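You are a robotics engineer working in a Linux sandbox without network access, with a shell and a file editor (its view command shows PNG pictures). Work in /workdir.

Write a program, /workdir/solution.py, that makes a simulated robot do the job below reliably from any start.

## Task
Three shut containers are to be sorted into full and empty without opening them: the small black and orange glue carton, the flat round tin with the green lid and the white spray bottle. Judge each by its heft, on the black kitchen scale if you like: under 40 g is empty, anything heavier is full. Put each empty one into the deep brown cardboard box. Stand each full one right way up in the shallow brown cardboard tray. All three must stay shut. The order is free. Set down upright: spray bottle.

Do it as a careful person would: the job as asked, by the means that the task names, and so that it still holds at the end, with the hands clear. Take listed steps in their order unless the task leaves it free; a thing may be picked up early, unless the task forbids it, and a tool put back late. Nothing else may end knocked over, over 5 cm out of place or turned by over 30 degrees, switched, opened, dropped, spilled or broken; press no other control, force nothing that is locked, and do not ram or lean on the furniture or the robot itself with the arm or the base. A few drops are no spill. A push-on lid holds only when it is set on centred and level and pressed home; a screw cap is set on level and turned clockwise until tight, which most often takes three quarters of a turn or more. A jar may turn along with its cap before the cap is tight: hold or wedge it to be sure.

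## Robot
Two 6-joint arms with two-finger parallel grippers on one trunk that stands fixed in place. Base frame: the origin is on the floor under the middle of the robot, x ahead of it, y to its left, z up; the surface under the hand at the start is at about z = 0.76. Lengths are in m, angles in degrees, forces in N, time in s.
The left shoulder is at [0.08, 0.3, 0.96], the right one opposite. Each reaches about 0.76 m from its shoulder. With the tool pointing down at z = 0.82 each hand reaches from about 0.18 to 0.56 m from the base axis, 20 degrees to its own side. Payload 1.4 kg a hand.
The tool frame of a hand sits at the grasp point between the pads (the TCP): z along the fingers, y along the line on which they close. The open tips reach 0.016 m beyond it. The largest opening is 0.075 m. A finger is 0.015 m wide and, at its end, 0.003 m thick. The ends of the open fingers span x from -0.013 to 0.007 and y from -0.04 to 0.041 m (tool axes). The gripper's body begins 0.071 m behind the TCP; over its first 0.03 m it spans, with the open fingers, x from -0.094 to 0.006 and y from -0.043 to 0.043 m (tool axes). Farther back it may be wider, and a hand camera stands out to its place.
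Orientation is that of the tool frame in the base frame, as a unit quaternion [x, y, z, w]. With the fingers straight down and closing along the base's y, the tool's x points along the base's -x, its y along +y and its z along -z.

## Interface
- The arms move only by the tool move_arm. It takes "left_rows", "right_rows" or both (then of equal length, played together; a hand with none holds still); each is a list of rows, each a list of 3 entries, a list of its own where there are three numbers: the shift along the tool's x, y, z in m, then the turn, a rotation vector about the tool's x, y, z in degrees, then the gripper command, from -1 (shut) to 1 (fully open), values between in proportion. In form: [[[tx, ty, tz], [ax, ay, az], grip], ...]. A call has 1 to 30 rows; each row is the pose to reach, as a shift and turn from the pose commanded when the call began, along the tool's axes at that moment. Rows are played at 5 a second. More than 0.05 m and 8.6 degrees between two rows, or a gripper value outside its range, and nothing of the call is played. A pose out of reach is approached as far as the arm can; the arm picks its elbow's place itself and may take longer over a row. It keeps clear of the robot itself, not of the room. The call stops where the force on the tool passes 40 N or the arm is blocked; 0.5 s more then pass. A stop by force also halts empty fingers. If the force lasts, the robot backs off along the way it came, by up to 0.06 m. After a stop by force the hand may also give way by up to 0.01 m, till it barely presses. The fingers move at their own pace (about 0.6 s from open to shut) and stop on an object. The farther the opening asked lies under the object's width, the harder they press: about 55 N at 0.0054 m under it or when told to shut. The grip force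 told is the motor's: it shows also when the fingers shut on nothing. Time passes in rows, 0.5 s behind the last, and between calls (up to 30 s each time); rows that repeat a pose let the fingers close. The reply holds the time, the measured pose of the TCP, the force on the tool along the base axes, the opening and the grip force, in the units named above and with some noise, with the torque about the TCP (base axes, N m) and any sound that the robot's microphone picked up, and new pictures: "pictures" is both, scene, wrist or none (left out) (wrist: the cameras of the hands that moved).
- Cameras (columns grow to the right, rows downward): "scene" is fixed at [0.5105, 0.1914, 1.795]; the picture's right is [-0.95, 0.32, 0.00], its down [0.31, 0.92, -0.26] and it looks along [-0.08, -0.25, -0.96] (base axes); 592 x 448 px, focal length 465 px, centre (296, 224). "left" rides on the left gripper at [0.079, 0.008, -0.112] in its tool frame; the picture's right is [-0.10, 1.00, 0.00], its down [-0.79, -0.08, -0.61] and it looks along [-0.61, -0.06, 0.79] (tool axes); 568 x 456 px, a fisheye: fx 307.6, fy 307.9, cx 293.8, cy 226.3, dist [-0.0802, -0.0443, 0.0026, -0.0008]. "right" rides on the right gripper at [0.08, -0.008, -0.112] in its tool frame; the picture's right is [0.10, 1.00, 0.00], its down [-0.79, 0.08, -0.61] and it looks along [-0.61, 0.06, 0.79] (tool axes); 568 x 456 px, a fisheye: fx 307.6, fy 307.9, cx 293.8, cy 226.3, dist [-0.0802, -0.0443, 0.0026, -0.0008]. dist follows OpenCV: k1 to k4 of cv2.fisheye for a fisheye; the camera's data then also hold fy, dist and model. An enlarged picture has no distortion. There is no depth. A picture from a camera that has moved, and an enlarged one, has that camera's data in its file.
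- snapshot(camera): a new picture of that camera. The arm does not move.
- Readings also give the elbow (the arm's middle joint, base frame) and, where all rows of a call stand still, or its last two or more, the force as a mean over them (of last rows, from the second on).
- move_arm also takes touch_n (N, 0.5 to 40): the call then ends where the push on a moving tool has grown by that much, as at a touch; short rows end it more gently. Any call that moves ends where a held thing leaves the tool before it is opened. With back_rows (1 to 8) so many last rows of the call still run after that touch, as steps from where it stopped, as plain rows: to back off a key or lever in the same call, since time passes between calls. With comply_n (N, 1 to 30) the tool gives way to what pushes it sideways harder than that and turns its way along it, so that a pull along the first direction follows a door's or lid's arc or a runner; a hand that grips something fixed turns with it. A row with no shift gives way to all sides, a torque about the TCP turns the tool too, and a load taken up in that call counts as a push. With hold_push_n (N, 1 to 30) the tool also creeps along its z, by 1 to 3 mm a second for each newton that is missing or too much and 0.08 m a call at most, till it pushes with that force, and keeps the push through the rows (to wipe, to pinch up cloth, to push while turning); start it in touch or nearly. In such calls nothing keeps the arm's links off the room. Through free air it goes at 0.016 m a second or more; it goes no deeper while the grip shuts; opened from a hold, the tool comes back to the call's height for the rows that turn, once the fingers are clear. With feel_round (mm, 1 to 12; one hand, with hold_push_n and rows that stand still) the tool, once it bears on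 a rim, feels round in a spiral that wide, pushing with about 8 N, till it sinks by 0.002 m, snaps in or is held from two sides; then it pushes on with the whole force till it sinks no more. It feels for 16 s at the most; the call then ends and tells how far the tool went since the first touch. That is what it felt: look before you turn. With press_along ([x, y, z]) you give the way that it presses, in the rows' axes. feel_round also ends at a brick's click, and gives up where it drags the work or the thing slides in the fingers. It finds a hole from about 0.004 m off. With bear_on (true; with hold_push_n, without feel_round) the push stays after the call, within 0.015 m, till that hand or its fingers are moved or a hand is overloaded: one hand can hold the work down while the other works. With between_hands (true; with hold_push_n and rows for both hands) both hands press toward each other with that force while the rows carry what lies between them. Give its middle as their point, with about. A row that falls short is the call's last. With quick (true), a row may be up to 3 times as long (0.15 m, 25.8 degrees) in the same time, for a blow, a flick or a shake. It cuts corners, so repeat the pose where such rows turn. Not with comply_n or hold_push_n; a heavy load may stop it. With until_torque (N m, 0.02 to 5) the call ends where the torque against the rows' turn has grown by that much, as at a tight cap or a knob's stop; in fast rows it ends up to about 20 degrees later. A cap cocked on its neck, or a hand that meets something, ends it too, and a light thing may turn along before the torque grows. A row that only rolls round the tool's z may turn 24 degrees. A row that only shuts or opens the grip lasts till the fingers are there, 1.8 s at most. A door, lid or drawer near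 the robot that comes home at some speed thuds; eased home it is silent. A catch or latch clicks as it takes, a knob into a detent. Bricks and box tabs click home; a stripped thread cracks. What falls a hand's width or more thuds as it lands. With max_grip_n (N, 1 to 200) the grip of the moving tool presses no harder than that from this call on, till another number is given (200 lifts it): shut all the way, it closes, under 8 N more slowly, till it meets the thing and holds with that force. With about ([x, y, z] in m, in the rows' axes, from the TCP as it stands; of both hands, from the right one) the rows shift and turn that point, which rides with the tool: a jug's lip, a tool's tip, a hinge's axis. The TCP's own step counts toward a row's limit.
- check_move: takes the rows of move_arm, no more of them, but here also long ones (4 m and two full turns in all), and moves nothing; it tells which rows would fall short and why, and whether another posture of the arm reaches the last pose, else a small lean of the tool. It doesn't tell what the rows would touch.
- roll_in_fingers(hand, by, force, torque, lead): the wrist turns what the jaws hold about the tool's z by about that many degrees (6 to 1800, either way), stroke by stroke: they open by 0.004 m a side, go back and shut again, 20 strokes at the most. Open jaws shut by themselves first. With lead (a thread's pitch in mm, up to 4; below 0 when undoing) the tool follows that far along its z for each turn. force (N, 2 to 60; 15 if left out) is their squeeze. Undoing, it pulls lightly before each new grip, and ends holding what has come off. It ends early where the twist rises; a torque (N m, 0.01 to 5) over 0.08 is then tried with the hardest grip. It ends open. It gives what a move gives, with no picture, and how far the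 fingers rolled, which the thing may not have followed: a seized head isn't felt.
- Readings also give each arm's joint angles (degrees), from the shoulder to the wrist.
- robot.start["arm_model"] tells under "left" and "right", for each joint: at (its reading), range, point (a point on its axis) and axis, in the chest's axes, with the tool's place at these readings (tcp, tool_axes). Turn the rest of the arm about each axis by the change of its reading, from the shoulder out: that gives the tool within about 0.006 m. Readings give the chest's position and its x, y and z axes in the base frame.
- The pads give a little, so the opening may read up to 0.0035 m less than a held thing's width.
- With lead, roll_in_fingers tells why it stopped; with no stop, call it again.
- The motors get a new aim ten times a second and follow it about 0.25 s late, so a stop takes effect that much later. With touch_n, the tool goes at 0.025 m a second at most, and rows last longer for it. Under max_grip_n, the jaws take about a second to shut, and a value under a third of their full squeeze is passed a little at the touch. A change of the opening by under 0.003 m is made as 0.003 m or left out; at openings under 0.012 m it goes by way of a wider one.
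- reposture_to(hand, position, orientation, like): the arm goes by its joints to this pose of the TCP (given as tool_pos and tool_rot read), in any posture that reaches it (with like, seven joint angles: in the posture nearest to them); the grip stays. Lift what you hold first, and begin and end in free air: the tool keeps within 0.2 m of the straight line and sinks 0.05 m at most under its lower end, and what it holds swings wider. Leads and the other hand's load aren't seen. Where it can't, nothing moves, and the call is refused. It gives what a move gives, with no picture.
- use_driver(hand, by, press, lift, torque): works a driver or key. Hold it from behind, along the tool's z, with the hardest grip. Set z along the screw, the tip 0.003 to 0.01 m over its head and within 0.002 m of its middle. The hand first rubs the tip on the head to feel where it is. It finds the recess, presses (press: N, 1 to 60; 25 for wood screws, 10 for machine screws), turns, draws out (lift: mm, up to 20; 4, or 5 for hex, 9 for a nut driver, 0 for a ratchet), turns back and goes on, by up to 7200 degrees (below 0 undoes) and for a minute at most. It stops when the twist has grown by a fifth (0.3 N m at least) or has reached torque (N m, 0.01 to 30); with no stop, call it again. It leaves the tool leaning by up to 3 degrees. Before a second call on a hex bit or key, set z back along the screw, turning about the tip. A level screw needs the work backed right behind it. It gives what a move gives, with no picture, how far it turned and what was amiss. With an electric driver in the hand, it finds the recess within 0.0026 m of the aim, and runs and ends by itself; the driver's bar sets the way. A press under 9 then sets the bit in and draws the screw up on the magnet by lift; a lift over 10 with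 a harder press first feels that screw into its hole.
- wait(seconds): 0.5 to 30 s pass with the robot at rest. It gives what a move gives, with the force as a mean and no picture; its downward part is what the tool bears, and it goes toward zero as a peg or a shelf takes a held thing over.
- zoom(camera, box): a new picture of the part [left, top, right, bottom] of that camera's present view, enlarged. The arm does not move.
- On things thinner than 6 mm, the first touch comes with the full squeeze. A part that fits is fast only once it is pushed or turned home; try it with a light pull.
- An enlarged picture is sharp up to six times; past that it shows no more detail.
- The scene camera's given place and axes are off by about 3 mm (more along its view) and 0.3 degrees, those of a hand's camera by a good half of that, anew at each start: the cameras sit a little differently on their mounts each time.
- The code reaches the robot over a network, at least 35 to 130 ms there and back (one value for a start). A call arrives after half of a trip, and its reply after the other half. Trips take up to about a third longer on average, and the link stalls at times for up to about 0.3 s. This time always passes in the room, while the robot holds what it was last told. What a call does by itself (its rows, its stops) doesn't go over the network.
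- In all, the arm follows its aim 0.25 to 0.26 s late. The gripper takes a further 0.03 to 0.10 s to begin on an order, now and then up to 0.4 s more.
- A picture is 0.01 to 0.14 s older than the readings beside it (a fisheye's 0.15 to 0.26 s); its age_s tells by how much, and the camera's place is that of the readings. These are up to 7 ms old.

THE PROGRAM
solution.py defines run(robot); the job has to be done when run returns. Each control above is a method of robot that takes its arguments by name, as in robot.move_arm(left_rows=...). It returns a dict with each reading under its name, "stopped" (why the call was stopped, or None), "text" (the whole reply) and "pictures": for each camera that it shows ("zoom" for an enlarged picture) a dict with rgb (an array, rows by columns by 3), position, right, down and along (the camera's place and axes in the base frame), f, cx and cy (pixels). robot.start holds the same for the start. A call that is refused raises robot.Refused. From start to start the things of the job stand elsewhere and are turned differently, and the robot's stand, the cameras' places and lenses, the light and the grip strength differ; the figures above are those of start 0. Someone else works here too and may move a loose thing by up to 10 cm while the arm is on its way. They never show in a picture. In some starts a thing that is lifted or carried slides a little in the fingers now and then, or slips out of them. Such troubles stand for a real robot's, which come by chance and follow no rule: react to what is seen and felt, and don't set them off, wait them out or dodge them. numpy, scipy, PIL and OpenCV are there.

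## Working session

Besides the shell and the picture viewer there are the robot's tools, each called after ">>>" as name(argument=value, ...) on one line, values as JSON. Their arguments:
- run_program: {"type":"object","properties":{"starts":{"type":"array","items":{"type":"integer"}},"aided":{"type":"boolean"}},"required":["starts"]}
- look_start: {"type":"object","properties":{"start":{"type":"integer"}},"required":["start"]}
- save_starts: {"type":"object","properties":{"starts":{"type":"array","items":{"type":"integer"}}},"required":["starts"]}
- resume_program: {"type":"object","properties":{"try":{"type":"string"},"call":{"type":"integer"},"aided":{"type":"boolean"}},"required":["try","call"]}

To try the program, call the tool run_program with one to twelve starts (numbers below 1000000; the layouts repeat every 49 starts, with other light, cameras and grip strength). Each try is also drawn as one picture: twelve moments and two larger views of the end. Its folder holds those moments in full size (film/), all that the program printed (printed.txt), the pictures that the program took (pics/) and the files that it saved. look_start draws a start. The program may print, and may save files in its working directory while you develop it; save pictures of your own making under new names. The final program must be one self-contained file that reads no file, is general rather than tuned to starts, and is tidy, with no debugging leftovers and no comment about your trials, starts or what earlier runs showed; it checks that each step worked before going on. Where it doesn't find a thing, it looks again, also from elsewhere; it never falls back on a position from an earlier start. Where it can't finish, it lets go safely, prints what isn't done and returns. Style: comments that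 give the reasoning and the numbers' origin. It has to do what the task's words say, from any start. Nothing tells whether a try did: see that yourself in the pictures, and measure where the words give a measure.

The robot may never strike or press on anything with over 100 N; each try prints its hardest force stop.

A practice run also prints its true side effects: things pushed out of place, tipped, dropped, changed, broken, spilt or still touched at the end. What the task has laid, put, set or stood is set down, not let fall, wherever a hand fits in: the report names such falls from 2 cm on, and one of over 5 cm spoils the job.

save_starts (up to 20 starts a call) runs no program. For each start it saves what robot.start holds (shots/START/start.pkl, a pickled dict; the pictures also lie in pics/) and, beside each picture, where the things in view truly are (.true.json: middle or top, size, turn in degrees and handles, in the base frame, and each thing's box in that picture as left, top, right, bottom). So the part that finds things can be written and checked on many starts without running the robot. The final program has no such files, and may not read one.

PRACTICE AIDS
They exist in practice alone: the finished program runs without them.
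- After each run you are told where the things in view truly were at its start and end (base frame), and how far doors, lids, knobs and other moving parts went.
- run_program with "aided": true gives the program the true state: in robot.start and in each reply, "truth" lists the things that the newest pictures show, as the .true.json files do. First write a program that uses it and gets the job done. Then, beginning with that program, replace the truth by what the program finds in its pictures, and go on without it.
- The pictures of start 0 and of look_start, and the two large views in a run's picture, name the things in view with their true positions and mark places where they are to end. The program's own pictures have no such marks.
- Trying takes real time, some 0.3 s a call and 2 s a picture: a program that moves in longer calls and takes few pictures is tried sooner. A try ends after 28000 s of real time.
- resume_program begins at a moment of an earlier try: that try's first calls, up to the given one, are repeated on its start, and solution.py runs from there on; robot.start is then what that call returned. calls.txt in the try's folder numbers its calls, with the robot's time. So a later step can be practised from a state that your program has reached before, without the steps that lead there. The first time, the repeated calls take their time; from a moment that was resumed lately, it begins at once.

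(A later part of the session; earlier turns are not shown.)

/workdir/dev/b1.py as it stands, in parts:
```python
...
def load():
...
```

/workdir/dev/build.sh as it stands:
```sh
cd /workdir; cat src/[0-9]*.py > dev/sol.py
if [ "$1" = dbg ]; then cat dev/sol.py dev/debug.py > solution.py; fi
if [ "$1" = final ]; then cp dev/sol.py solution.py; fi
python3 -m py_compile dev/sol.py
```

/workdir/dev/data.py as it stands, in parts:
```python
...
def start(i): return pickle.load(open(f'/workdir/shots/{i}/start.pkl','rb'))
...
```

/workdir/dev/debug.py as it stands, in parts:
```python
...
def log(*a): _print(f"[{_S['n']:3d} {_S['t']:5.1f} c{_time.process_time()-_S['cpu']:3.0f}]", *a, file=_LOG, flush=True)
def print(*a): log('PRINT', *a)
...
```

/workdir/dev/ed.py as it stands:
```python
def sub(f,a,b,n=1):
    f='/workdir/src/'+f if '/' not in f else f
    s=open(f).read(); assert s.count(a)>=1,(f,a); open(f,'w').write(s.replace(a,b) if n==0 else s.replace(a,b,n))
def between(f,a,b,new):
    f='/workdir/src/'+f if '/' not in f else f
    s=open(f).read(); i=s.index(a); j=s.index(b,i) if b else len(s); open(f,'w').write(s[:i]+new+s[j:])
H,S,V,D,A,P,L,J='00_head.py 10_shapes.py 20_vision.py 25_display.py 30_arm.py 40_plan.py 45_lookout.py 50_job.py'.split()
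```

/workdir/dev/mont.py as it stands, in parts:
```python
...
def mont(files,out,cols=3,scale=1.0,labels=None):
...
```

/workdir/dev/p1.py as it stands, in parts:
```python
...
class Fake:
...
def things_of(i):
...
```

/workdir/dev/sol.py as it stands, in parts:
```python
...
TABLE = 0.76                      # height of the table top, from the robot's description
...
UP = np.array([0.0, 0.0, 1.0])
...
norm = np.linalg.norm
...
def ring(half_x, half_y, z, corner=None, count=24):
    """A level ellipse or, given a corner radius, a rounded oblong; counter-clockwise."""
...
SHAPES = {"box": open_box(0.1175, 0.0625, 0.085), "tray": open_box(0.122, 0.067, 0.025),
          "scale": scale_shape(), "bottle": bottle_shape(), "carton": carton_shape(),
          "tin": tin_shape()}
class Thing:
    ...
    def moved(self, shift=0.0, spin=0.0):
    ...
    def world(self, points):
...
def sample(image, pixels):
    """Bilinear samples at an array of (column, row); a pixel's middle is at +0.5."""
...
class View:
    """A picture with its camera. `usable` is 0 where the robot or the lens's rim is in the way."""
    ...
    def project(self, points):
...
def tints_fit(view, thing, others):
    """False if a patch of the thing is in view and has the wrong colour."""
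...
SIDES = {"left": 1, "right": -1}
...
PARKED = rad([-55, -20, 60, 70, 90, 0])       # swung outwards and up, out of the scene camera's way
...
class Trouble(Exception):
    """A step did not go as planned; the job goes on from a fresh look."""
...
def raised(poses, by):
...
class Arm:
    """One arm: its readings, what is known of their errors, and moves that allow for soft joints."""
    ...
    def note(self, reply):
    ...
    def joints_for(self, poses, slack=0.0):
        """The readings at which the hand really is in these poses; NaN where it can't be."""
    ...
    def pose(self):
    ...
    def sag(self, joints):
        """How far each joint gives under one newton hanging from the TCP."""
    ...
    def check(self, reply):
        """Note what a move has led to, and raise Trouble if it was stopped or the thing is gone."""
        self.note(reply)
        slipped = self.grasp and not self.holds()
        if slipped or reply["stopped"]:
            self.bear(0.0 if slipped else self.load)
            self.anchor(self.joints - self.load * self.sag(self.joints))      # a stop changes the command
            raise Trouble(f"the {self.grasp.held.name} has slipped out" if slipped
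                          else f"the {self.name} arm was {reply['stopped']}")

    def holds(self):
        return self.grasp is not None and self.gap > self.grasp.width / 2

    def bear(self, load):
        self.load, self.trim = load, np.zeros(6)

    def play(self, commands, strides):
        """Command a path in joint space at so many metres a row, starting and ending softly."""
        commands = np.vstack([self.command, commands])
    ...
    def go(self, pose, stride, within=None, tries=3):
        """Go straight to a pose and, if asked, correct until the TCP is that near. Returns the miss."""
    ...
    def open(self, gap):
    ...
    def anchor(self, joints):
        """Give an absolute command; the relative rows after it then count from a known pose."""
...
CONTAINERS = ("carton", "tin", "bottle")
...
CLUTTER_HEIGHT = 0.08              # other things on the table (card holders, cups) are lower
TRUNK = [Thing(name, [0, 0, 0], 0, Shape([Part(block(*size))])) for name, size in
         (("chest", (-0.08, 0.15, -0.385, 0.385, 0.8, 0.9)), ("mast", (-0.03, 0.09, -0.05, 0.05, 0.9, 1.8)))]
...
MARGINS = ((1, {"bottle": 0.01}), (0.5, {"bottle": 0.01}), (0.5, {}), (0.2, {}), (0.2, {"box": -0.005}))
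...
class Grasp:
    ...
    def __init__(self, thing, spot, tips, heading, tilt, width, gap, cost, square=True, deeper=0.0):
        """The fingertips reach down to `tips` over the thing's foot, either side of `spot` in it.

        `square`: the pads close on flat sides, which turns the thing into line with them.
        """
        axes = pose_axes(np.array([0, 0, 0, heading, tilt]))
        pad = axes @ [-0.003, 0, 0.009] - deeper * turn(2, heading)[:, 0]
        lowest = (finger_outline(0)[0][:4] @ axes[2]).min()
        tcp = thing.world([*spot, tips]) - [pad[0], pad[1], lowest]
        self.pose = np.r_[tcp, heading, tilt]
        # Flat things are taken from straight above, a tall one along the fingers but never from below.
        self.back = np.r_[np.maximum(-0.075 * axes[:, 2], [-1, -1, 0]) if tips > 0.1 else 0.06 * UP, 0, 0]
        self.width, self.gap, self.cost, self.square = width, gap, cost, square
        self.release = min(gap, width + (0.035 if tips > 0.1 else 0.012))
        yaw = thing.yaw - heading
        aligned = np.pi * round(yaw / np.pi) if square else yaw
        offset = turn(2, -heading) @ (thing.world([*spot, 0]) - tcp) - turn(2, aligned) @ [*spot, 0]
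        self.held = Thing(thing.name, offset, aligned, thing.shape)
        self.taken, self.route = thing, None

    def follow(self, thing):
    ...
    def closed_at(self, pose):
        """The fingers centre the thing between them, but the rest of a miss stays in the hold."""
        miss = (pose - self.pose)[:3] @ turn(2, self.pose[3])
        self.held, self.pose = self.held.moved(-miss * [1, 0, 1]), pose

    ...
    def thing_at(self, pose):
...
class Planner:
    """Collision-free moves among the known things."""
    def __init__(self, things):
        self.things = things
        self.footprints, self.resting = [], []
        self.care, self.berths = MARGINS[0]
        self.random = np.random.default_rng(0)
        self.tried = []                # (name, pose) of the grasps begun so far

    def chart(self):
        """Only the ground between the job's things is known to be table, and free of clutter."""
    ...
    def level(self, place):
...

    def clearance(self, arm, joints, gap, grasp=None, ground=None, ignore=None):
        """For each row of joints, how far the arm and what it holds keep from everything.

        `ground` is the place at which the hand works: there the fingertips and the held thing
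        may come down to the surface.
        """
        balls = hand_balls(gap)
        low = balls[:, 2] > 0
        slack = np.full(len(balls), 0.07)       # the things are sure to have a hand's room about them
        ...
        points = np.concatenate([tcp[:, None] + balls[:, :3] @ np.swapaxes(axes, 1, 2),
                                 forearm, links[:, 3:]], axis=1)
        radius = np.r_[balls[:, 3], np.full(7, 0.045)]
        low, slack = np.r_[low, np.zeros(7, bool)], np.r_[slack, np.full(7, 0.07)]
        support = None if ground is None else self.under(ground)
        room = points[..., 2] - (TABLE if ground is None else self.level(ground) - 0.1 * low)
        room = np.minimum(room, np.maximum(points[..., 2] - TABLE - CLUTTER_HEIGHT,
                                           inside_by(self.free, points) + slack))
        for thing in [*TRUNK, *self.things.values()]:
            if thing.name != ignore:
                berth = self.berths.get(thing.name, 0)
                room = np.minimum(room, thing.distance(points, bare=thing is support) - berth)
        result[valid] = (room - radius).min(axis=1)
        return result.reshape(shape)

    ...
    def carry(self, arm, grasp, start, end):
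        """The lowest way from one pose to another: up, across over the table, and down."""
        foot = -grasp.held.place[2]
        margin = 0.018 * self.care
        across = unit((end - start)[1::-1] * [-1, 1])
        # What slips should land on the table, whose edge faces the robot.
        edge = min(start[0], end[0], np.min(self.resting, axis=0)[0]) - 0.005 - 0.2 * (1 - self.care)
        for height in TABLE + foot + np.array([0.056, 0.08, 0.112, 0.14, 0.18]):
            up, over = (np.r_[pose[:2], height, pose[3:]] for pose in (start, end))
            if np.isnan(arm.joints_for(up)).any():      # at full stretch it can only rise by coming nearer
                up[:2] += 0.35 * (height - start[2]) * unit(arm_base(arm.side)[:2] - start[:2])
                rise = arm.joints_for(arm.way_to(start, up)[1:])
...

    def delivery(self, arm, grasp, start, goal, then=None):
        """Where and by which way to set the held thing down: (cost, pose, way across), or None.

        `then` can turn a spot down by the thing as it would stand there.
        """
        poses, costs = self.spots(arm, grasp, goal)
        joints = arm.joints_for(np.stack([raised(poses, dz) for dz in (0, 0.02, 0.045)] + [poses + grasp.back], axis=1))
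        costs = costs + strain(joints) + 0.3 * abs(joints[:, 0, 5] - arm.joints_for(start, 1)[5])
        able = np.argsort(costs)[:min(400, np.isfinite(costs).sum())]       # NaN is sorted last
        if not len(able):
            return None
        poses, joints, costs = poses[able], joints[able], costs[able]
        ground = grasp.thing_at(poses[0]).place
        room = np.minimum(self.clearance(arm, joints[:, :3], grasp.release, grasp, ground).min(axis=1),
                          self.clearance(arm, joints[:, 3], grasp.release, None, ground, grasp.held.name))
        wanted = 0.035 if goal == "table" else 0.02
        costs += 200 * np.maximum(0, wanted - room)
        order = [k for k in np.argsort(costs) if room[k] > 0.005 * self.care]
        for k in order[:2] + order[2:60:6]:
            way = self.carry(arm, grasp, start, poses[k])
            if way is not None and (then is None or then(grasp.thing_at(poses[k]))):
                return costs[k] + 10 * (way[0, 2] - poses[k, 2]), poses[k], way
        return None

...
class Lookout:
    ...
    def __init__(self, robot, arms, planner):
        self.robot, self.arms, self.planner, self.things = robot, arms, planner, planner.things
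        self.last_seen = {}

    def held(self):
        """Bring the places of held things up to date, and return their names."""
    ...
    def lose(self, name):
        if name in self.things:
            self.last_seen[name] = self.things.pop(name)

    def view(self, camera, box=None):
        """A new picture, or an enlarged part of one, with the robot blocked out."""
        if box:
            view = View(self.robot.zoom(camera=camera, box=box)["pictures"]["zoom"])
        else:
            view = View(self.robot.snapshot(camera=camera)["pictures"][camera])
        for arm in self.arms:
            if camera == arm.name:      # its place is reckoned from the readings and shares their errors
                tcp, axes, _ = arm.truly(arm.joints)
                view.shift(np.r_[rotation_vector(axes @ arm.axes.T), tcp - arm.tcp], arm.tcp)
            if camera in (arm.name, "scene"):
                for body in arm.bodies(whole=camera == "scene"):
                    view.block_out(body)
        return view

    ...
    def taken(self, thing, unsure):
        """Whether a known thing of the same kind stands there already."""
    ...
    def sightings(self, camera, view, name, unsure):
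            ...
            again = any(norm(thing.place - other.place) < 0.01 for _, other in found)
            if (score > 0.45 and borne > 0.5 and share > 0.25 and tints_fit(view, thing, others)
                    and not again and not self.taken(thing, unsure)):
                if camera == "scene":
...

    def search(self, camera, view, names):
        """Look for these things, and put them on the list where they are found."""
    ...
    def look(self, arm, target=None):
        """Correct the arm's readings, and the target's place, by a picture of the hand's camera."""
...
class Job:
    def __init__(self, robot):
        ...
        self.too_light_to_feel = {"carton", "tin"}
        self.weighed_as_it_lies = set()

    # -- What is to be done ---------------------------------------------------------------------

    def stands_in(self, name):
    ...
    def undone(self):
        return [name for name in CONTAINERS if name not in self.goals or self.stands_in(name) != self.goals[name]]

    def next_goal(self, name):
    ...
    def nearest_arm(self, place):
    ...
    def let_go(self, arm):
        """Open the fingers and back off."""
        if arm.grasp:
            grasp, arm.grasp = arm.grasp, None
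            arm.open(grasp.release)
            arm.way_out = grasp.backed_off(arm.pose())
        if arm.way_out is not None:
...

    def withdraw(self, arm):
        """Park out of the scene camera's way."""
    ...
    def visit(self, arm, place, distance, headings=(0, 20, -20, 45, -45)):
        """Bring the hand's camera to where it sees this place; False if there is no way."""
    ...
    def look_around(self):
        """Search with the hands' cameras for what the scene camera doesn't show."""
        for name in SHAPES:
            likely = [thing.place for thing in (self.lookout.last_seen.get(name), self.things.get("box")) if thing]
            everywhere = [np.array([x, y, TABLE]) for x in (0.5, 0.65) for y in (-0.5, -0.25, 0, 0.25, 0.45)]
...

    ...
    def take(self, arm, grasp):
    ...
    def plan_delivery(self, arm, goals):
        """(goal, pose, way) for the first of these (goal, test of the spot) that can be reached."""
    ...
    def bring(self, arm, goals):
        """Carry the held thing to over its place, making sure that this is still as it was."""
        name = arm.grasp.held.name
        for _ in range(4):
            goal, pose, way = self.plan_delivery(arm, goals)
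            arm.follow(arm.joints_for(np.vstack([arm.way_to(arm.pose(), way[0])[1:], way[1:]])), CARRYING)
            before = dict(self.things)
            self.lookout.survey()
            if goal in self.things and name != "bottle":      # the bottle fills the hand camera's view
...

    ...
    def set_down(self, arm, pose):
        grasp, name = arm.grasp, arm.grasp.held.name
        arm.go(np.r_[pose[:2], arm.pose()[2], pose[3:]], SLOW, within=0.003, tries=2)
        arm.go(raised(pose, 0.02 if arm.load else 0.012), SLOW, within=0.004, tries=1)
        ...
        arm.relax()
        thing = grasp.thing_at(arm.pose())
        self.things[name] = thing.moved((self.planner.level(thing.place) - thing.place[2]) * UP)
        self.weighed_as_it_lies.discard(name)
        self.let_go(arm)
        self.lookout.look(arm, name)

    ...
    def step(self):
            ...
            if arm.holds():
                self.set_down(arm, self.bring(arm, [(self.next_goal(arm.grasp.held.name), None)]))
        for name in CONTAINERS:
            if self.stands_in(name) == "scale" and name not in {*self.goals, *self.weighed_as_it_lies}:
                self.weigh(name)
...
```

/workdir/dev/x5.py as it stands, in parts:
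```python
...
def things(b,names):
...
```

```bash
cd /workdir; for x in 028_start4:260 028_start26:273 028_start16:184 029_start21:257; do d=${x%:*}; n=${x#*:}; echo == $d; grep "tray\[" runs/$d/log.txt | sed 's/.*\(tray\[\)/\1/' | uniq | cut -c1-80; grep -v creep runs/$d/log.txt | awk -F'[][ ]+' -v n=$n '$2>=n-70 && $2<=n+6' | grep "TAKE.*bottle\|look.*bottle dpose\|SETDOWN\|LOWERED\|bottle\[" | tail -n 9| sed 's/dpose\(.*\)dthing\( \[[^]]*\]\).*bottle\[/dp\1 dt\2 bottle[/' | cut -c1-170; done
```

```text
== 028_start4
tray[501.5 242.  760. ]@104 err[-3.5  7.   0. ]@-0
tray[501.7 239.3 760. ]@104 err[-3.3  4.3  0. ]@0
[190 368.7 c 42] look right bottle dp [0.  0.9 3.4 0.4 0.6]  dt [1.1 5.4] bottle[683.4 102.8 760. ]@78 err[0.8 9.9 0. ]@-0
[193 372.9 c 42] look right bottle dp [0.2 0.6 0.9 0.  0. ]  dt [-0.8 -1.3] bottle[682.6 101.5 760. ]@78 err[-0.   8.6  0. ]@-0
[235 414.8 c 43]       bottle[487.6 288.1 818.4]@75 err[-5.2  2.2  1.4]@-0
[235 414.8 c 43] SETDOWN [ 487.2  279.8 1008.2   74.3   88.3] at [ 485.5  280.3 1062.6   74.7   88.7]
[253 430.6 c 43] LOWERED -1.6
[260 438.6 c 43] look right bottle dp [-1.4 -2.3 -5.3  0.1 -0.2]  dt [13.4  7.8] bottle[501.6 297.3 764. ]@75 err[-2.1 -2.6  0. ]@-0
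[266 450.9 c 44]       bottle[503.4 304.1 764. ]@74 err[-0.4  4.2  0. ]@-1
== 028_start26
tray[557.3 238.7 760. ]@103 err[-2.7 -4.3  0. ]@1
tray[558.7 244.3 760. ]@103 err[-1.3  1.3  0. ]@1
tray[555.6 238.4 760. ]@102 err[-4.4 -4.6  0. ]@-0
[205 391.5 c 46] TAKE left bottle [ 644.3   -1.4 1008.1  -17.7   60. ] gap 0.075 cost 3.0 care 1 bottle skew -20
[208 402.1 c 46] look left bottle dp [-2.8  0.1  0.3 -0.4 -1.2]  dt [-3.3  2.7] bottle[649.9  -1.6 760. ]@2 err[-1.1  1.3  0. ]@0
[211 406.5 c 46] look left bottle dp [-0.9 -1.6 -0.1 -0.1 -0.2]  dt [0.7 1.5] bottle[650.5  -0.1 760. ]@2 err[-0.5  2.8  0. ]@0
[253 446.5 c 47]       bottle[545.3 287.3 815.7]@-33 err[-2.2  8.  -6.3]@1
[253 446.5 c 47] SETDOWN [ 537.1  292.9 1013.2  -33.4   60.2] at [ 536.9  292.8 1064.9  -33.2   60. ]
[266 457.7 c 47] LOWERED -8.3
[273 465.5 c 47] look left bottle dp [ 1.6 -2.5  2.1 -0.2  0.9]  dt [  3.1 -11.8] bottle[553.2 274.6 764. ]@-38 err[-3.3  1.3  0. ]@-4
[278 474.8 c 48]       bottle[559.5 270.8 764. ]@-34 err[ 3.  -2.5  0. ]@0
== 028_start16
tray[463.  339.2 760. ]@116 err[-2.  -0.8  0. ]@0
tray[459.2 341.8 760. ]@116 err[-5.8  1.8  0. ]@-0
tray[463.2 339.6 760. ]@116 err[-1.8 -0.4  0. ]@-0
[120 218.5 c 37] TAKE left bottle [ 444.9  128.8 1008.1   35.2   60. ] gap 0.075 cost 1.5 care 1 bottle skew -10
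[122 233.5 c 38] look left bottle dp [ 4.2  3.1  6.4 -0.6  1.7]  dt [ 3.  -1.9] bottle[449.  127.6 760. ]@44 err[ 1.9 -1.5  0. ]@-1
[125 237.7 c 38] look left bottle dp [ 1.1 -0.5 -1.7  0.1 -0.2]  dt [0.3 0.4] bottle[449.3 128.  760. ]@44 err[ 2.2 -1.2  0. ]@-1
[164 273.6 c 39]       bottle[441.2 384.8 815.9]@-19 err[7.3 8.7 3.9]@-1
[164 273.6 c 39] SETDOWN [ 439.   384.7 1012.6  -18.7   60.1] at [ 439.3  385.5 1064.6  -18.8   60. ]
[176 283.5 c 39] LOWERED 1.7
[184 292.0 c 39] look left bottle dp [ 2.  -0.5  1.1 -0.2  1. ]  dt [ 7.2 -8.5] bottle[454.1 375.9 764. ]@-18 err[12.2  4.8  0. ]@0
[189 299.0 c 40]       bottle[440.8 369.9 764. ]@-19 err[-1.1 -1.2  0. ]@-1
[189 299.0 c 41] TAKE right tin [ 473.1 -467.8  798.5  -22.1   25. ] gap 0.075 cost 0.4 care 1 bottle skew 8
== 029_start21
tray[402.8 208.3 760. ]@86 err[-4.2  2.3  0. ]@2
tray[406.7 210.2 760. ]@84 err[-0.3  4.2  0. ]@-0
[190 367.4 c 31] TAKE right bottle [ 601.9  123.4 1004.9   38.1   75. ] gap 0.075 cost 0.3 care 1 bottle skew -180
[193 376.8 c 31] look right bottle dp [-1.2  0.   3.  -0.1  0.7]  dt [2.  2.6] bottle[605.  126.9 760. ]@-141 err[3.4 4.7 0. ]@1
[196 380.8 c 31] look right bottle dp [ 0.   0.3 -0.7  0.  -0.1]  dt [ 0.9 -3.2] bottle[605.8 123.6 760. ]@-142 err[4.2 1.5 0. ]@0
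[235 419.3 c 32]       bottle[412.9 259.2 817.7]@-126 err[3.6 3.6 3.7]@-0
[235 419.3 c 32] SETDOWN [ 411.   258.3 1008.6   53.8   74.9] at [ 411.7  257.6 1062.3   53.7   74.9]
[250 432.3 c 32] LOWERED 3.1
[257 440.2 c 32] look right bottle dp [-1.5 -2.3 -2.3 -0.  -0.1]  dt [7.8 9.6] bottle[421.2 273.7 764. ]@-126 err[-0.   0.1  0. ]@1
[262 451.3 c 32]       bottle[421.2 273.7 764. ]@-126 err[-0.   0.1  0. ]@1
```

```bash
cd /workdir; cat > dev/rel2.py <<'E'
import sys,glob,re,os,numpy as np
np.set_printoptions(precision=0,suppress=True)
for d in sorted(glob.glob('/workdir/runs/*_start*')):
    if not(int(sys.argv[1])<=int(os.path.basename(d)[:3])<=int(sys.argv[2])) or not os.path.exists(d+'/log.txt'): continue
    pend=False
    for l in open(d+'/log.txt'):
        if 'TAKE' in l: take=l
        m=re.search(r'SETDOWN \[([^\]]*)\]',l)
        if m: sd=np.array(m[1].split(),float)
        if 'LOWERED' in l: pend=True; low=l.split()[-1]
        m=re.search(r'(\w+)\[([^\]]*)\]@\S+ err\[([^\]]*)\]@(\S+)',l)
        if m:
            e=np.array(m[3].split(),float)[:2]
            if 'look' in l and m[1]=='bottle' and not pend: e0=e
            if pend and 'look' in l:
                if m[1]=='bottle':
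                    dth=np.array(re.search(r'dthing \[([^\]]*)\]',l)[1].split(),float); h=np.radians(sd[3]); R=np.array([[np.cos(h),np.sin(h)],[-np.sin(h),np.cos(h)]])
                    print(os.path.basename(d)[:12],take.split('TAKE')[1].split()[0][0],'tilt',sd[4].round(),'skew',take.split()[-1],'seen',R@dth,'true',R@(dth-e+e0),'low',low)
                pend=False
E
python3 dev/rel2.py 28 29
```

```text
028_start0 l tilt 75.0 skew -180 seen [2. 2.] true [10. 11.] low -0.0
028_start10 r tilt 100.0 skew -106 seen [-1. -1.] true [-4. -4.] low 1.9
028_start11 r tilt 75.0 skew -180 seen [ 8. -6.] true [11. -4.] low -0.4
028_start14 l tilt 75.0 skew 170 seen [ 2. -1.] true [7. 1.] low -5.4
028_start16 l tilt 60.0 skew -10 seen [10. -6.] true [  2. -15.] low 1.7
028_start25 r tilt 88.0 skew -180 seen [9. 5.] true [6. 5.] low 15.8
028_start26 l tilt 60.0 skew -20 seen [ 9. -8.] true [11. -5.] low -8.3
028_start29 r tilt 100.0 skew -96 seen [-1.  3.] true [0. 0.] low 0.6
028_start38 r tilt 60.0 skew 0 seen [ 8. -5.] true [2. 1.] low -3.8
028_start4 r tilt 88.0 skew -20 seen [ 11. -11.] true [ 22. -10.] low -1.6
028_start47 r tilt 75.0 skew -180 seen [ 9. -5.] true [ 8. -3.] low -1.4
028_start47 l tilt 60.0 skew 20 seen [3. 1.] true [6. 2.] low -9.7
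028_start9 l tilt 60.0 skew 0 seen [ 4. -6.] true [ 0. -2.] low -6.8
029_start0 l tilt 75.0 skew -180 seen [4. 1.] true [13. 11.] low -3.5
029_start1 l tilt 60.0 skew 20 seen [ 5. -0.] true [3. 2.] low -1.5
029_start12 r tilt 88.0 skew -10 seen [ 5. -3.] true [ 5. -3.] low 2.7
029_start15 l tilt 60.0 skew -180 seen [-2. -3.] true [ 1. -3.] low -4.4
029_start17 l tilt 60.0 skew -180 seen [-0. -2.] true [ 0. -1.] low -7.5
029_start18 l tilt 60.0 skew -180 seen [ 5. -1.] true [ 9. -0.] low -4.9
029_start19 l tilt 60.0 skew -180 seen [-2. -3.] true [ 2. -4.] low -5.2
029_start20 l tilt 60.0 skew -180 seen [ 5. -3.] true [ 7. -7.] low -6.8
029_start21 r tilt 75.0 skew -180 seen [12. -1.] true [16. -3.] low 3.1
029_start7 l tilt 60.0 skew 0 seen [ 3. -8.] true [  7. -14.] low -3.9
```

```bash
cd /workdir; cat runs/02[89]_*/log.txt | awk '/TAKE/{n=$0; sub(/.*TAKE [a-z]* /,"",n); sub(/ .*/,"",n)} /DELIVER/{g=$0; sub(/.*DELIVER /,"",g); sub(/ .*/,"",g)} /LOWERED/{print n, g, $NF}' | sort -k1,2 -k3,3n | awk '{k=$1" "$2; a[k]=a[k]" "$3} END{for(k in a) print k":"a[k]}'; grep -B22 -A12 "LOWERED 15.8" runs/028_start25/log.txt | cut -c1-170
```

```text
bottle table: -1.4
tin scale: -1.4 -0.7 -0.7 -0.1 -0.0 -0.0 0.1 0.2 0.2 0.3 0.3 0.3 0.5 0.8 0.9 0.9 1.0 1.2 1.3 1.5 1.8 1.9 2.9
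tin tray: -3.1 -3.1 -2.4 -2.2 -1.2 -1.1 -0.9 -0.8 -0.5 -0.4 -0.4 -0.2 -0.1 0.0 0.1 0.1 0.3 0.8 1.7 2.2 7.4 8.1
tin table: -2.8 -2.1 -0.6 -0.5 0.1 0.1 0.1 0.2 0.4 0.4 0.5 0.6 0.6 1.0 1.2 1.5 1.6 2.1 2.3 2.9
carton table: -0.6 1.0 1.1
carton box: -2.6 -1.9 -1.7 -1.7 -1.6 -1.5 -1.4 -1.3 -1.2 -0.9 -0.8 -0.5 -0.3 -0.2 -0.2 -0.1 -0.1 0.1 0.4 0.5 1.3 1.5 2.3 2.8
carton scale: -1.9 -0.8 -0.7 -0.1 0.1 0.5 1.0 1.2 1.3 1.4 1.6 2.1 2.2 2.5 3.1 3.6 3.8 5.0 5.2 5.4 5.5 5.7 10.0 11.0
bottle tray: -9.7 -8.3 -7.5 -6.8 -6.8 -5.4 -5.2 -4.9 -4.4 -3.9 -3.8 -3.5 -1.6 -1.5 -0.4 -0.0 0.6 1.7 1.9 2.7 3.1 15.8
[173 296.7 c 38]       creep [439.7 262.4  56. ] miss [ 1.1 -0.2  0. ] [ 0.1  0.  -0.3] load 8.1 heft 7.7 gap 23.9
[174 297.5 c 38]       creep [440.4 273.6  57.1] miss [-0.4 -0.5  1.1] [-0.2 -0.1  0.6] load 8.1 heft 8.2 gap 23.7
[175 298.4 c 38]       creep [442.7 286.2  56.1] miss [-0.4  0.6  0.1] [ 0.1  0.  -0.3] load 8.1 heft 7.8 gap 23.9
[176 299.2 c 38]       creep [444.7 297.   57.3] miss [-0.6 -0.1  1.3] [-0.3  0.4 -0.3] load 8.1 heft 7.7 gap 23.9
[177 300.1 c 38]       creep [447.2 308.8  56. ] miss [-0.3  0.2 -0. ] [-0.1  0.3 -0.2] load 8.1 heft 7.7 gap 23.9
[178 300.1 c 38] survey box:0.70/1.00 tray:1.00/0.53 bottle:0.49/0.34 tin:0.81/0.32 scale:0.75/0.38 carton:0.96/1.00
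[178 300.1 c 38]       bottle[447.2 308.8 816. ]@-143 err[ 5.6 -0.4 17. ]@0
[178 300.1 c 38] SETDOWN [ 446.7  308.  1002.5   36.8   87.7] at [ 446.4  308.2 1054.5   37.1   87.8]
[179 301.1 c 38]       creep [449.4 307.1  60.2] miss [ 1.9 -1.6  4.2] [-0.  -0.6  0.3] load 8.1 heft 7.8 gap 23.9
[180 301.9 c 38]       creep [447.5 309.8  56.3] miss [-0.   1.1  0.3] [ 0.1 -0.  -0.2] load 8.1 heft 7.6 gap 23.9
[180 301.9 c 38]    go right [ 446.7  308.  1054.5   36.8   87.7] miss [-0.   1.1  0.3  0.5  0.1] load 8.1 heft 7.6 gap 23.9
[181 302.7 c 38]       creep [448.  309.1  43.8] miss [ 0.5 -0.3 -1.7] [ 0.2 -0.  -0.1] load 8.1 heft 7.7 gap 23.9
[182 303.5 c 38]       creep [447.6 309.7  32.7] miss [ 0.1  0.7 -2.1] [ 0.2 -0.1  0.1] load 8.1 heft 7.8 gap 23.9
[183 304.3 c 38]       creep [448.2 308.1  22.1] miss [ 0.7 -0.5 -1.9] [ 0.1  0.3 -0.4] load 8.1 heft 7.6 gap 23.9
[183 304.3 c 38]    go right [ 446.7  308.  1022.5   36.8   87.7] miss [ 0.7 -0.5 -1.9 -0.2 -0. ] load 8.1 heft 7.6 gap 23.9
[184 305.0 c 38]       creep [447.8 308.9  21.7] miss [0.3 0.2 4.6] [-0.1 -0.3 -0.1] load 8.1 heft 7.5 gap 23.9
[185 305.8 c 38]       creep [448.1 309.   21.4] miss [0.5 0.2 9.3] [-0.3 -0.3 -0.8] load 8.1 heft 7.0 gap 23.9
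[186 306.6 c 38]       creep [448.2 309.3  21.6] miss [ 0.6  0.4 14.5] [-0.5 -0.8 -0.4] load 8.1 heft 7.1 gap 23.9
[187 307.4 c 38]       creep [448.8 309.2  20.7] miss [ 1.1  0.2 18.7] [-0.7 -0.8 -0.8] load 8.1 heft 6.8 gap 23.9
[188 308.2 c 38]       creep [448.7 309.3  21.2] miss [ 0.9  0.2 24.2] [-1.  -1.  -1.1] load 8.1 heft 6.5 gap 23.9
[189 308.9 c 38]       creep [449.  309.2  20.5] miss [ 1.2  0.1 28.6] [-1.2 -1.2 -1. ] load 8.1 heft 6.5 gap 23.9
[190 309.7 c 38]       creep [449.1 309.3  19.8] miss [ 1.3  0.1 32.9] [-1.4 -1.  -1.8] load 8.1 heft 5.9 gap 23.9
[190 309.7 c 38] LOWERED 15.8
[197 318.0 c 38]    go right [ 388.3  263.4 1026.9   36.8   91.3] miss [ 0.2  0.6 -4.7 -0.2 -0.3] load 0.0 heft -0.0 gap 58.8
[198 318.0 c 39] look right bottle dpose [-1.5 -0.9 -8.1 -0.1  0. ] dthing [4.4 9.7] bottle:0.85/0.57 bottle[453.1 318.9 764. ]@-143 err[4.5 4.7 0. ]@0
[203 330.3 c 39]    sightings scene bottle []
[203 330.3 c 39] survey box:0.67/1.00 tray:0.98/0.90 bottle:0.40/0.90 tin:0.81/0.32 scale:0.74/0.38 carton:0.95/1.00
[203 330.3 c 39]       bottle[453.1 318.9 764. ]@-143 err[4.5 4.7 0. ]@0
[203 330.3 c 40] TAKE right tin [ 429.3 -516.2  798.3  -30.3   31. ] gap 0.075 cost 0.6 care 1 bottle skew 29
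[205 335.8 c 40] look right tin dpose [-0.6  1.   2.6 -0.2  0.5] dthing [-0.3  0. ] box:1.00/0.36 tin:1.00/1.00 scale:0.96/0.71 carton:0.72/0.14 tin[ 435.2 -519.8  778. ]
[206 337.9 c 40]    go right [ 429.  -516.2  858.3  -30.3   31. ] miss [-0.6  0.4 -1.9 -0.  -0.2] load 0.0 heft 0.0 gap 75.0
[207 340.1 c 40]    go right [ 429.  -516.2  828.3  -30.3   31. ] miss [-0.3  0.2 -0.8  0.1  0. ] load 0.0 heft -0.2 gap 75.0
[208 340.1 c 41] look right tin dpose [ 0.3  0.4  0.5 -0.  -0.1] dthing [0.3 0.2] box:1.00/0.39 tin:1.00/1.00 scale:0.98/0.74 tin[ 435.5 -519.6  778. ]@-60 err[ 5.5 -0.6 
[209 341.9 c 41]    go right [ 429.3 -516.   828.3  -30.3   31. ] miss [-0.4  0.2  0.1  0.  -0.1] load 0.0 heft 0.1 gap 75.0
[210 344.1 c 41]    go right [ 429.3 -516.   798.3  -30.3   31. ] miss [-1.7  0.3 -1.  -0.1  0.1] load 0.0 heft -0.5 gap 75.0
```

```bash
cd /workdir/dev; grep -l reg.pkl *.py; cat p1.py; python3 -c "
import pickle; r=pickle.load(open('reg.pkl','rb')); print(type(r)); print(str(r)[:600])"; cat data.py | head -30
```

```text
t7.py
t8.py
from v1 import *
class Fake:
    def __init__(s,i): s.start=start(i)
def things_of(i):
    TT=true_things(truth(i))
    for k in (i+49,i-49):
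        if 0<=k<60: TT={**true_things(truth(k)),**TT}
    if 'tray' not in TT: TT['tray']=Thing('tray',[.48,.3,.76],1.4)
    return TT
def perturb(TT,arms,i,seed):
    if not seed: return
    r=np.random.default_rng(1000*seed+i); d=np.r_[r.normal(0,.004,2),0]
    for n in TT: TT[n]=TT[n].moved(d+np.r_[r.normal(0,.002,2),0],r.normal(0,.02))
    for a in arms: a.errors=r.normal(0,1,21)*ERROR_SIZES*np.r_[[.7]*9,[.4]*6,[1]*6]
def sim(i,seed=0,verd={'carton':'box','tin':'tray','bottle':'tray'}):
    TT=things_of(i); f=Fake(i); arms=[Arm(f,n) for n in SIDES]; perturb(TT,arms,i,seed); P=Planner(TT); P.chart()
    for a in arms: a.joints=PARKED.copy()
    todo={'carton':['scale',verd['carton']],'tin':['scale',verd['tin']],'bottle':[verd['bottle']]}; out=[]; t0=time.time()
    for step in range(12):
        left=[n for n in todo if todo[n]]
        if not left: break
        left.sort(key=lambda n:(P.under(TT[n].place) or TRUNK[0]).name!='scale')
        plan=None
        for P.berths,n,P.care in [(b,n,c) for b,c in [m[::-1] for m in MARGINS] for n in left]:
            if todo[n][0]=='scale' and any(m!=n and P.under(TT[m].place) is TT['scale'] for m in todo): continue
            plan=P.plan(arms,TT[n],todo[n][0])
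            if plan: break
        if not plan: out.append('STUCK '+str([(n,todo[n][0]) for n in left])); import pickle; pickle.dump(({n:(t.place,t.yaw) for n,t in TT.items()},[a.errors for a in arms],P.footprints,P.resting,todo),open(f'/tmp/stuck_{i}_{seed}.pkl','wb')); break
        a,g,goal,then=plan; c,pose,way=P.delivery(a,g,g.pose,goal,then)
        r=P.route(a,a.joints_for(g.pose+g.back))
        room=P.clearance(a,a.joints_for(pose),g.release,g,g.thing_at(pose).place)
        out.append(f"{n[0]}{a.name[0].upper()}>{goal[:2]}({np.degrees(g.pose[4]):.0f} m{room*1000:.0f}{' c%.1f'%g.cost if g.cost>1.8 else ''}{' neck' if g.width==.0324 else ''}{' sk' if n=='bottle' and g.square and abs(np.sin(g.pose[3]-TT[n].yaw))>.1 else ''}{' LOW' if P.care<1 else ''}{' NOBERTH' if not P.berths else ' GRAZE' if 'box' in P.berths else ''}{' NOROUTE' if r is None else ''})")
        TT[n]=g.thing_at(pose)
        if goal!='table': todo[n].pop(0)
    print(i,seed,f'{time.time()-t0:.0f}s',' '.join(out),flush=True)
if __name__=='__main__':
    for seed in eval(sys.argv[2]) if len(sys.argv)>2 else [0]:
        for i in eval(sys.argv[1]): sim(i,seed)
<class 'list'>
[(4, 'left', array([-0.13264502,  0.43807764,  1.39277274,  1.29677963,  1.56556034,
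       -0.13089969]), array([ 0.01464281, -0.02296002, -0.01759337, -0.00098163, -0.00042635,
        0.00277428]), array([[  489552.34179003,   124907.13410293,    43845.77544484,
         -292056.65245334,  1497998.66831665,  -796172.55657488],
       [  124907.13410293,   633788.76102404,  -379857.07474657,
        -2758658.91112753,  -137162.40698812, -1329310.92105956],
       [   43845.77544484,  -379857.07474657,   528465.80035847,
         1968264.33243161,   748229.11589421,   513267.35550802],
      
import pickle, json, numpy as np
def start(i): return pickle.load(open(f'/workdir/shots/{i}/start.pkl','rb'))
def truth(i):
    T={}
    for c in ['left','right','scene']:
        for t in json.load(open(f'/workdir/shots/{i}/pics/000_{c}.true.json'))['things']:
            T[t['name']]=t
    return T
```

```bash
cd /workdir; python3 - <<'E'
import cv2
a=cv2.imread('runs/028_start25/o203_scene.jpg'); print(a.shape)
cv2.imwrite('/tmp/m.png',a)
E
cat runs/02[89]_*/log.txt | grep survey | grep -o "bottle:[0-9.]*/[0-9.]*" | awk -F'[:/]' '$3>0.4{print $2}' | sort -n | head -30 | tr '\n' ' '; for d in runs/02[89]_*; do grep survey $d/log.txt | grep -o "bottle:0\.[0-4][0-9]/[0-9.]*" | awk -F'[:/]' -v d=$d '$3>0.4{printf "%s %s; ", d, $0}'; done
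```

```text
(672, 888, 3)
0.12 0.32 0.36 0.36 0.37 0.38 0.39 0.40 0.42 0.45 0.46 0.47 0.47 0.49 0.50 0.53 0.54 0.54 0.54 0.55 0.56 0.56 0.56 0.56 0.56 0.56 0.56 0.56 0.57 0.57 runs/028_start10 bottle:0.12/0.63; runs/028_start11 bottle:0.49/0.56; runs/028_start25 bottle:0.40/0.90; runs/028_start25 bottle:0.39/0.65; runs/028_start25 bottle:0.37/0.90; runs/028_start29 bottle:0.47/0.71; runs/028_start4 bottle:0.38/0.57; runs/028_start47 bottle:0.32/1.00; runs/029_start0 bottle:0.36/0.46; runs/029_start12 bottle:0.46/0.60; runs/029_start15 bottle:0.42/0.63; runs/029_start17 bottle:0.36/0.63; runs/029_start20 bottle:0.47/0.51; runs/029_start7 bottle:0.45/0.55; 
```

View /tmp/m.png

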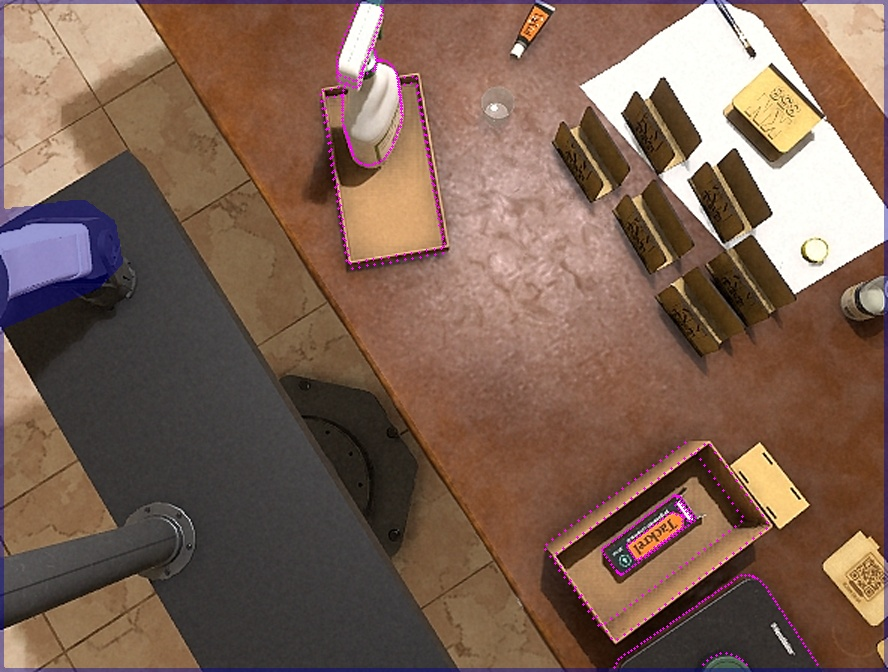

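```bash
cd /workdir/dev; cp -r ../src /workdir/src_ctx5_backup; python3 - <<'E'
from ed import *
between(A,'''        self.note(reply)
        slipped = self.grasp and not self.holds()''','''    def bear(self, load):''','''        self.note(reply)
        stopped = reply["stopped"] or ""
        # That stop halts the fingers too, so then their opening doesn't show the loss.
        slipped = self.holds() and (self.gap < self.grasp.width / 2 or "left the tool" in stopped)
        if slipped:
            self.grasp.slipped = True
        if slipped or stopped:
            self.bear(0.0 if slipped else self.load)
            self.anchor(self.joints - self.load * self.sag(self.joints))      # a stop changes the command
            raise Trouble(f"the {self.grasp.held.name} has slipped out" if slipped
                          else f"the {self.name} arm was {stopped}")

    def holds(self):
        return self.grasp is not None and not self.grasp.slipped

''')
sub(P,'''        self.taken, self.route = thing, None
''','''        self.taken, self.route, self.slipped = thing, None, False
        self.swing = 0.9 * deeper      # held beyond its axis, a tall thing swings its foot out that far
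''')
sub(P,'self.held, self.pose = self.held.moved(-miss * [1, 0, 1]), pose','self.held, self.pose = self.held.moved([self.swing - miss[0], 0, -miss[2]]), pose')
sub(P,'''        self.tried = []                # (name, pose) of the grasps begun so far
''','''        self.tried = []                # (name, pose) of the grasps begun so far
        self.missed = []               # things, as they were last known before they went missing
''')
sub(P,'''        for thing in [*TRUNK, *self.things.values()]:
            if thing.name != ignore:''','''        # A missing thing may still be about where it was.
        for thing in {thing.name: thing for thing in [*TRUNK, *self.missed, *self.things.values()]}.values():
            if thing.name != ignore:''')
sub(P,'''    def clearance(self, arm,''','''    def settled(self, thing):
        """The thing as it would stand on what is under it."""
        return thing.moved((self.level(thing.place) - thing.place[2]) * UP)

    def clearance(self, arm,''')
sub(P,'''    def delivery(self, arm,''','''    def lowered(self, arm, grasp, way):
        """The same way, but at each point only as high as what lies near it calls for."""
        drops = np.arange(0, grasp.thing_at(way[0]).place[2] - TABLE - LOWEST_CARRY, 0.006)
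        room = self.clearance(arm, arm.joints_for(raised(way[:, None], -drops)), grasp.width, grasp)
        drop = 0.006 * np.cumprod(room[:, 1:] > 0.018, axis=1).sum(axis=1)
        apart = norm(way[:, None, :2] - way[:, :2], axis=2)
        return raised(way, -(drop + 0.6 * apart).min(axis=1))        # rising in time, at about 30 degrees

    def delivery(self, arm,''')
sub(P,'''TRUNK = [''','''LOWEST_CARRY = 0.022               # the height of a thing in hand is known to 1 or 2 cm only
TRUNK = [''')
sub(L,'''        self.last_seen = {}
''','')
sub(L,"self.last_seen[name] = self.things.pop(name)","self.planner.missed.append(self.things.pop(name))")
sub(L,'''            if (score > 0.45 and borne > 0.5 and share > 0.25 and tints_fit(view, thing, others)
                    and not again and not self.taken(thing, unsure)):''','''            # Where it has been missed twice, the scene camera is fooled by something else.
            fooled = camera == "scene" and 2 <= sum(old.name == name and norm(old.place - thing.place) < 0.02
                                                    for old in self.planner.missed)
            if (score > 0.45 and borne > 0.5 and share > 0.25 and tints_fit(view, thing, others)
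                    and not (again or fooled or self.taken(thing, unsure))):''')
sub(J,'''        self.weighed_as_it_lies = set()
''','''        self.weighed_as_it_lies = set()
        self.fallen = set()            # wherever these have landed, they have yet to be set down
''')
sub(J,'''        return [name for name in CONTAINERS if name not in self.goals or self.stands_in(name) != self.goals[name]]''',
'''        return [name for name in CONTAINERS
                if name in self.fallen or name not in self.goals or self.stands_in(name) != self.goals[name]]''')
sub(J,'''            grasp, arm.grasp = arm.grasp, None
            arm.open(grasp.release)
''','''            grasp, name, arm.grasp = arm.grasp, arm.grasp.held.name, None
            self.things[name] = self.planner.settled(grasp.thing_at(arm.pose()))
            self.weighed_as_it_lies.discard(name)
            self.fallen.discard(name)
            if grasp.slipped:
                self.fallen.add(name)
                self.lookout.lose(name)
            arm.open(grasp.release)
''')
sub(J,'''        thing = grasp.thing_at(arm.pose())
        self.things[name] = thing.moved((self.planner.level(thing.place) - thing.place[2]) * UP)
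        self.weighed_as_it_lies.discard(name)
''','')
sub(J,'grasp, name = arm.grasp, arm.grasp.held.name\n        arm.go(np.r_','name = arm.grasp.held.name\n        arm.go(np.r_')
between(J,'''        for name in SHAPES:
            likely =''','''        for arm in self.arms:
            self.withdraw(arm)

    def weigh''','''        likely = [thing for thing in self.planner.missed[::-1] if thing.name not in self.things]
        likely += [self.things[name] for name in ("box",) if name in self.things]      # it hides the most
        places = [thing.place for thing in likely]
        places += [np.array([x, y, TABLE]) for x in (0.5, 0.65, 0.35) for y in (-0.5, -0.25, 0, 0.25, 0.45)]
        for k, place in enumerate(places):
            missing, arm = [name for name in SHAPES if name not in self.things], self.nearest_arm(place)
            if missing and all(norm(place - earlier) > 0.05 for earlier in places[:k]):
                self.withdraw(next(other for other in self.arms if other is not arm))
                if self.visit(arm, place, 0.34):
                    self.lookout.search(arm.name, self.lookout.look(arm), missing)
''')
sub(J,'''            goal, pose, way = self.plan_delivery(arm, goals)
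''','''            goal, pose, way = self.plan_delivery(arm, goals)
            if arm.load:        # what is tall and heavy topples from a small fall
                way = self.planner.lowered(arm, arm.grasp, way)
''')
sub(J,'''                self.set_down(arm, self.bring(arm, [(self.next_goal(arm.grasp.held.name), None)]))
        for name''','''                self.set_down(arm, self.bring(arm, [(self.next_goal(arm.grasp.held.name), None)]))
            self.let_go(arm)
        for name''')
E
sh build.sh dbg; cat v1.py | head -40; cat mont.py
```

```text
import sys,time; sys.path.insert(0,'/workdir/dev')
from sol import *
from data import start,truth
NAMES={'box':'packing box','tray':'box lid','scale':'kitchen scale','bottle':'spray bottle','carton':'glue box','tin':'tin lid'}
def true_things(T):
    out={}
    for n,m in NAMES.items():
        if m not in T: continue
        t=T[m]; yaw=rad(t['yaw']); p=np.array([*t['centre'][:2],t['foot_top_z'][0]])
        if n=='carton': p=p+turn(2,yaw)@[.007,0,0]
        if n=='bottle': p=p+turn(2,yaw)@[.003,0,0]
        if n=='scale': yaw+=np.pi/2
        if n=='tin': p[2]-=.009; yaw=0
        out[n]=Thing(n,p,yaw)
    return out
def draw(view,things,scale=2,others=None):
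    im=cv2.resize(view.rgb[...,::-1],None,fx=scale,fy=scale,interpolation=cv2.INTER_CUBIC)
    for t in things:
        e,_=visible_edges(view,t,things if others is None else others)
        for u in view.project(e[:,0]): cv2.circle(im,(int(u[0]*scale),int(u[1]*scale)),1,(255,0,255),-1)
    return im
if __name__=='__main__':
  for n in sys.argv[1].split(','):
    out=[]
    for i in range(60):
        v=View(start(i)['pictures']['scene']); TT=true_things(truth(i))
        if n not in TT: continue
        t0=time.time(); C=candidates(v,n,SHAPES[n],TABLE,(.28,.85,-.68,.55),5); good=[];bad=[]
        for s,t in C:
            f=fit(v,[t],[.01],[],[3,2,2])[0][0]; su,sh=support(v,f,[])
            ok=norm((f.place-TT[n].place)[:2])<.02 and (n=='tin' or abs(wrap((f.yaw-TT[n].yaw)*2*np.pi/f.shape.period))<.3)
            (good if ok else bad).append((round(s+su,2),round(float(s),2),round(su,2),round(sh,2)))
        out.append((i,max(good) if good else (0,),max(bad) if bad else (0,)))
    out.sort(key=lambda o:o[1][0]-o[2][0]); print(n,'time',round(time.time()-t0,2),'good pct',np.percentile([o[1][0] for o in out],[10,25,50]),'bad pct',np.percentile([o[2][0] for o in out],[50,90,100]))
    for o in out[:6]: print('  ',o[0],*[float(x) for x in o[1]],'|',*[float(x) for x in o[2]])
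import sys, cv2, numpy as np
def mont(files,out,cols=3,scale=1.0,labels=None):
    ims=[cv2.imread(f) if isinstance(f,str) else f for f in files]
    h=max(i.shape[0] for i in ims); w=max(i.shape[1] for i in ims)
    rows=(len(ims)+cols-1)//cols
    M=np.zeros((rows*h,cols*w,3),np.uint8)
    for k,i in enumerate(ims):
        i=i.copy()
        if labels: cv2.putText(i,str(labels[k]),(4,16),0,0.55,(0,255,255),2)
        M[k//cols*h:k//cols*h+i.shape[0],k%cols*w:k%cols*w+i.shape[1]]=i
    if scale!=1: M=cv2.resize(M,None,fx=scale,fy=scale,interpolation=cv2.INTER_AREA if scale<1 else cv2.INTER_CUBIC)
    cv2.imwrite(out,M)
if __name__=='__main__':
    mont(sys.argv[4:],sys.argv[1],int(sys.argv[2]),float(sys.argv[3]),[f.split('/')[-1][:-4] for f in sys.argv[4:]])
```

```bash
cd /workdir/dev; python3 - <<'E'
from ed import *
between(P,'''        drops = np.arange(0, grasp.thing_at''','''        apart = norm(''','''        # Trying 6 mm lower than it is to go allows for a thing that has slid in the fingers.
        trials = raised(way[:, None], -0.006 * np.arange(2, 26))
        free = self.clearance(arm, arm.joints_for(trials), grasp.width, grasp) > CARRY_MARGIN
        drop = 0.006 * np.cumprod(free, axis=1).sum(axis=1)
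''')
sub(P,'LOWEST_CARRY = 0.022               # the height of a thing in hand is known to 1 or 2 cm only\n','CARRY_MARGIN = 0.018               # the place of a thing in hand is known to a centimetre or so\n')
sub(P,'margin = 0.018 * self.care','margin = CARRY_MARGIN * self.care')
E
sh build.sh dbg; cat > p8.py <<'E'
from p1 import *
from mont import mont
ims=[];labs=[]
for i in eval(sys.argv[1]):
    TT=things_of(i); f=Fake(i); arms=[Arm(f,n) for n in SIDES]; P=Planner(TT); P.chart()
    v=View(f.start['pictures']['scene'])
    for a in arms: a.joints=PARKED.copy()
    del TT['carton'],TT['tin']
    xs,ys=np.arange(.3,.8,.002),np.arange(-.15,.55,.002)
    G=np.stack(np.meshgrid(xs,ys,[TABLE+.02],indexing='ij'),-1)[:,:,0]
    im=np.ascontiguousarray(sample(v.rgb,v.project(G))[...,::-1]).astype(np.uint8)
    px=lambda p:np.c_[(p[:,1]+.15)/.002,(p[:,0]-.3)/.002].astype(np.int32)
    cv2.polylines(im,[px(np.array(P.footprints))],True,(255,255,0),1)
    hs=''
    for leg in range(2):
        for P.care,P.berths in MARGINS:
            plan=P.plan(arms,TT['bottle'],'tray')
            if plan: break
        a,g,goal,then=plan; c,pose,way=P.delivery(a,g,g.pose,goal,then); way=P.lowered(a,g,way)
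        h=[g.thing_at(w).place[2]-TABLE for w in way]; hs+=' '.join('%.0f'%(1000*x) for x in h[::3])+' | '
        for w,z in list(zip(way,h))[::2]:
            cv2.polylines(im,[px(g.thing_at(w).world(ring(.053,.029,0)))],True,(0,0,255) if z<.04 else (0,255,0),1)
        TT['bottle']=g.thing_at(pose)
        if goal=='tray': break
    print(i,hs); ims.append(im); labs.append(i)
mont(ims,sys.argv[2],5,.9,labs)
E
export OMP_NUM_THREADS=1 OPENBLAS_NUM_THREADS=1; (python3 p8.py "range(25)" /tmp/m.png > /tmp/a.txt &  python3 p8.py "range(25,49)" /tmp/m2.png > /tmp/b.txt; wait); cat /tmp/a.txt /tmp/b.txt | head -20
```

```text
0 43 50 50 50 50 50 50 | 
1 26 26 36 50 50 50 50 | 
2 29 50 50 50 50 50 50 50 | 
3 26 26 26 26 29 50 50 50 50 | 
4 56 43 50 50 50 50 50 50 | 
5 26 26 26 26 26 43 50 50 50 43 | 
6 26 26 26 43 50 50 50 50 50 | 
7 26 26 29 50 50 50 50 50 50 43 | 
8 36 50 50 50 50 50 50 36 | 
9 26 43 50 50 50 43 | 
10 50 29 26 26 26 26 26 29 50 50 50 50 43 | 
11 26 26 43 50 50 50 43 | 
12 26 26 26 29 50 50 50 50 | 
13 26 29 50 50 50 50 50 | 
14 26 26 26 29 50 50 50 50 50 43 | 
15 26 26 43 50 50 50 50 | 
16 36 50 50 50 50 50 50 50 | 
17 29 50 50 50 50 43 | 
18 26 26 43 50 50 50 43 | 
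19 26 43 50 50 50 50 50 43 | 
```

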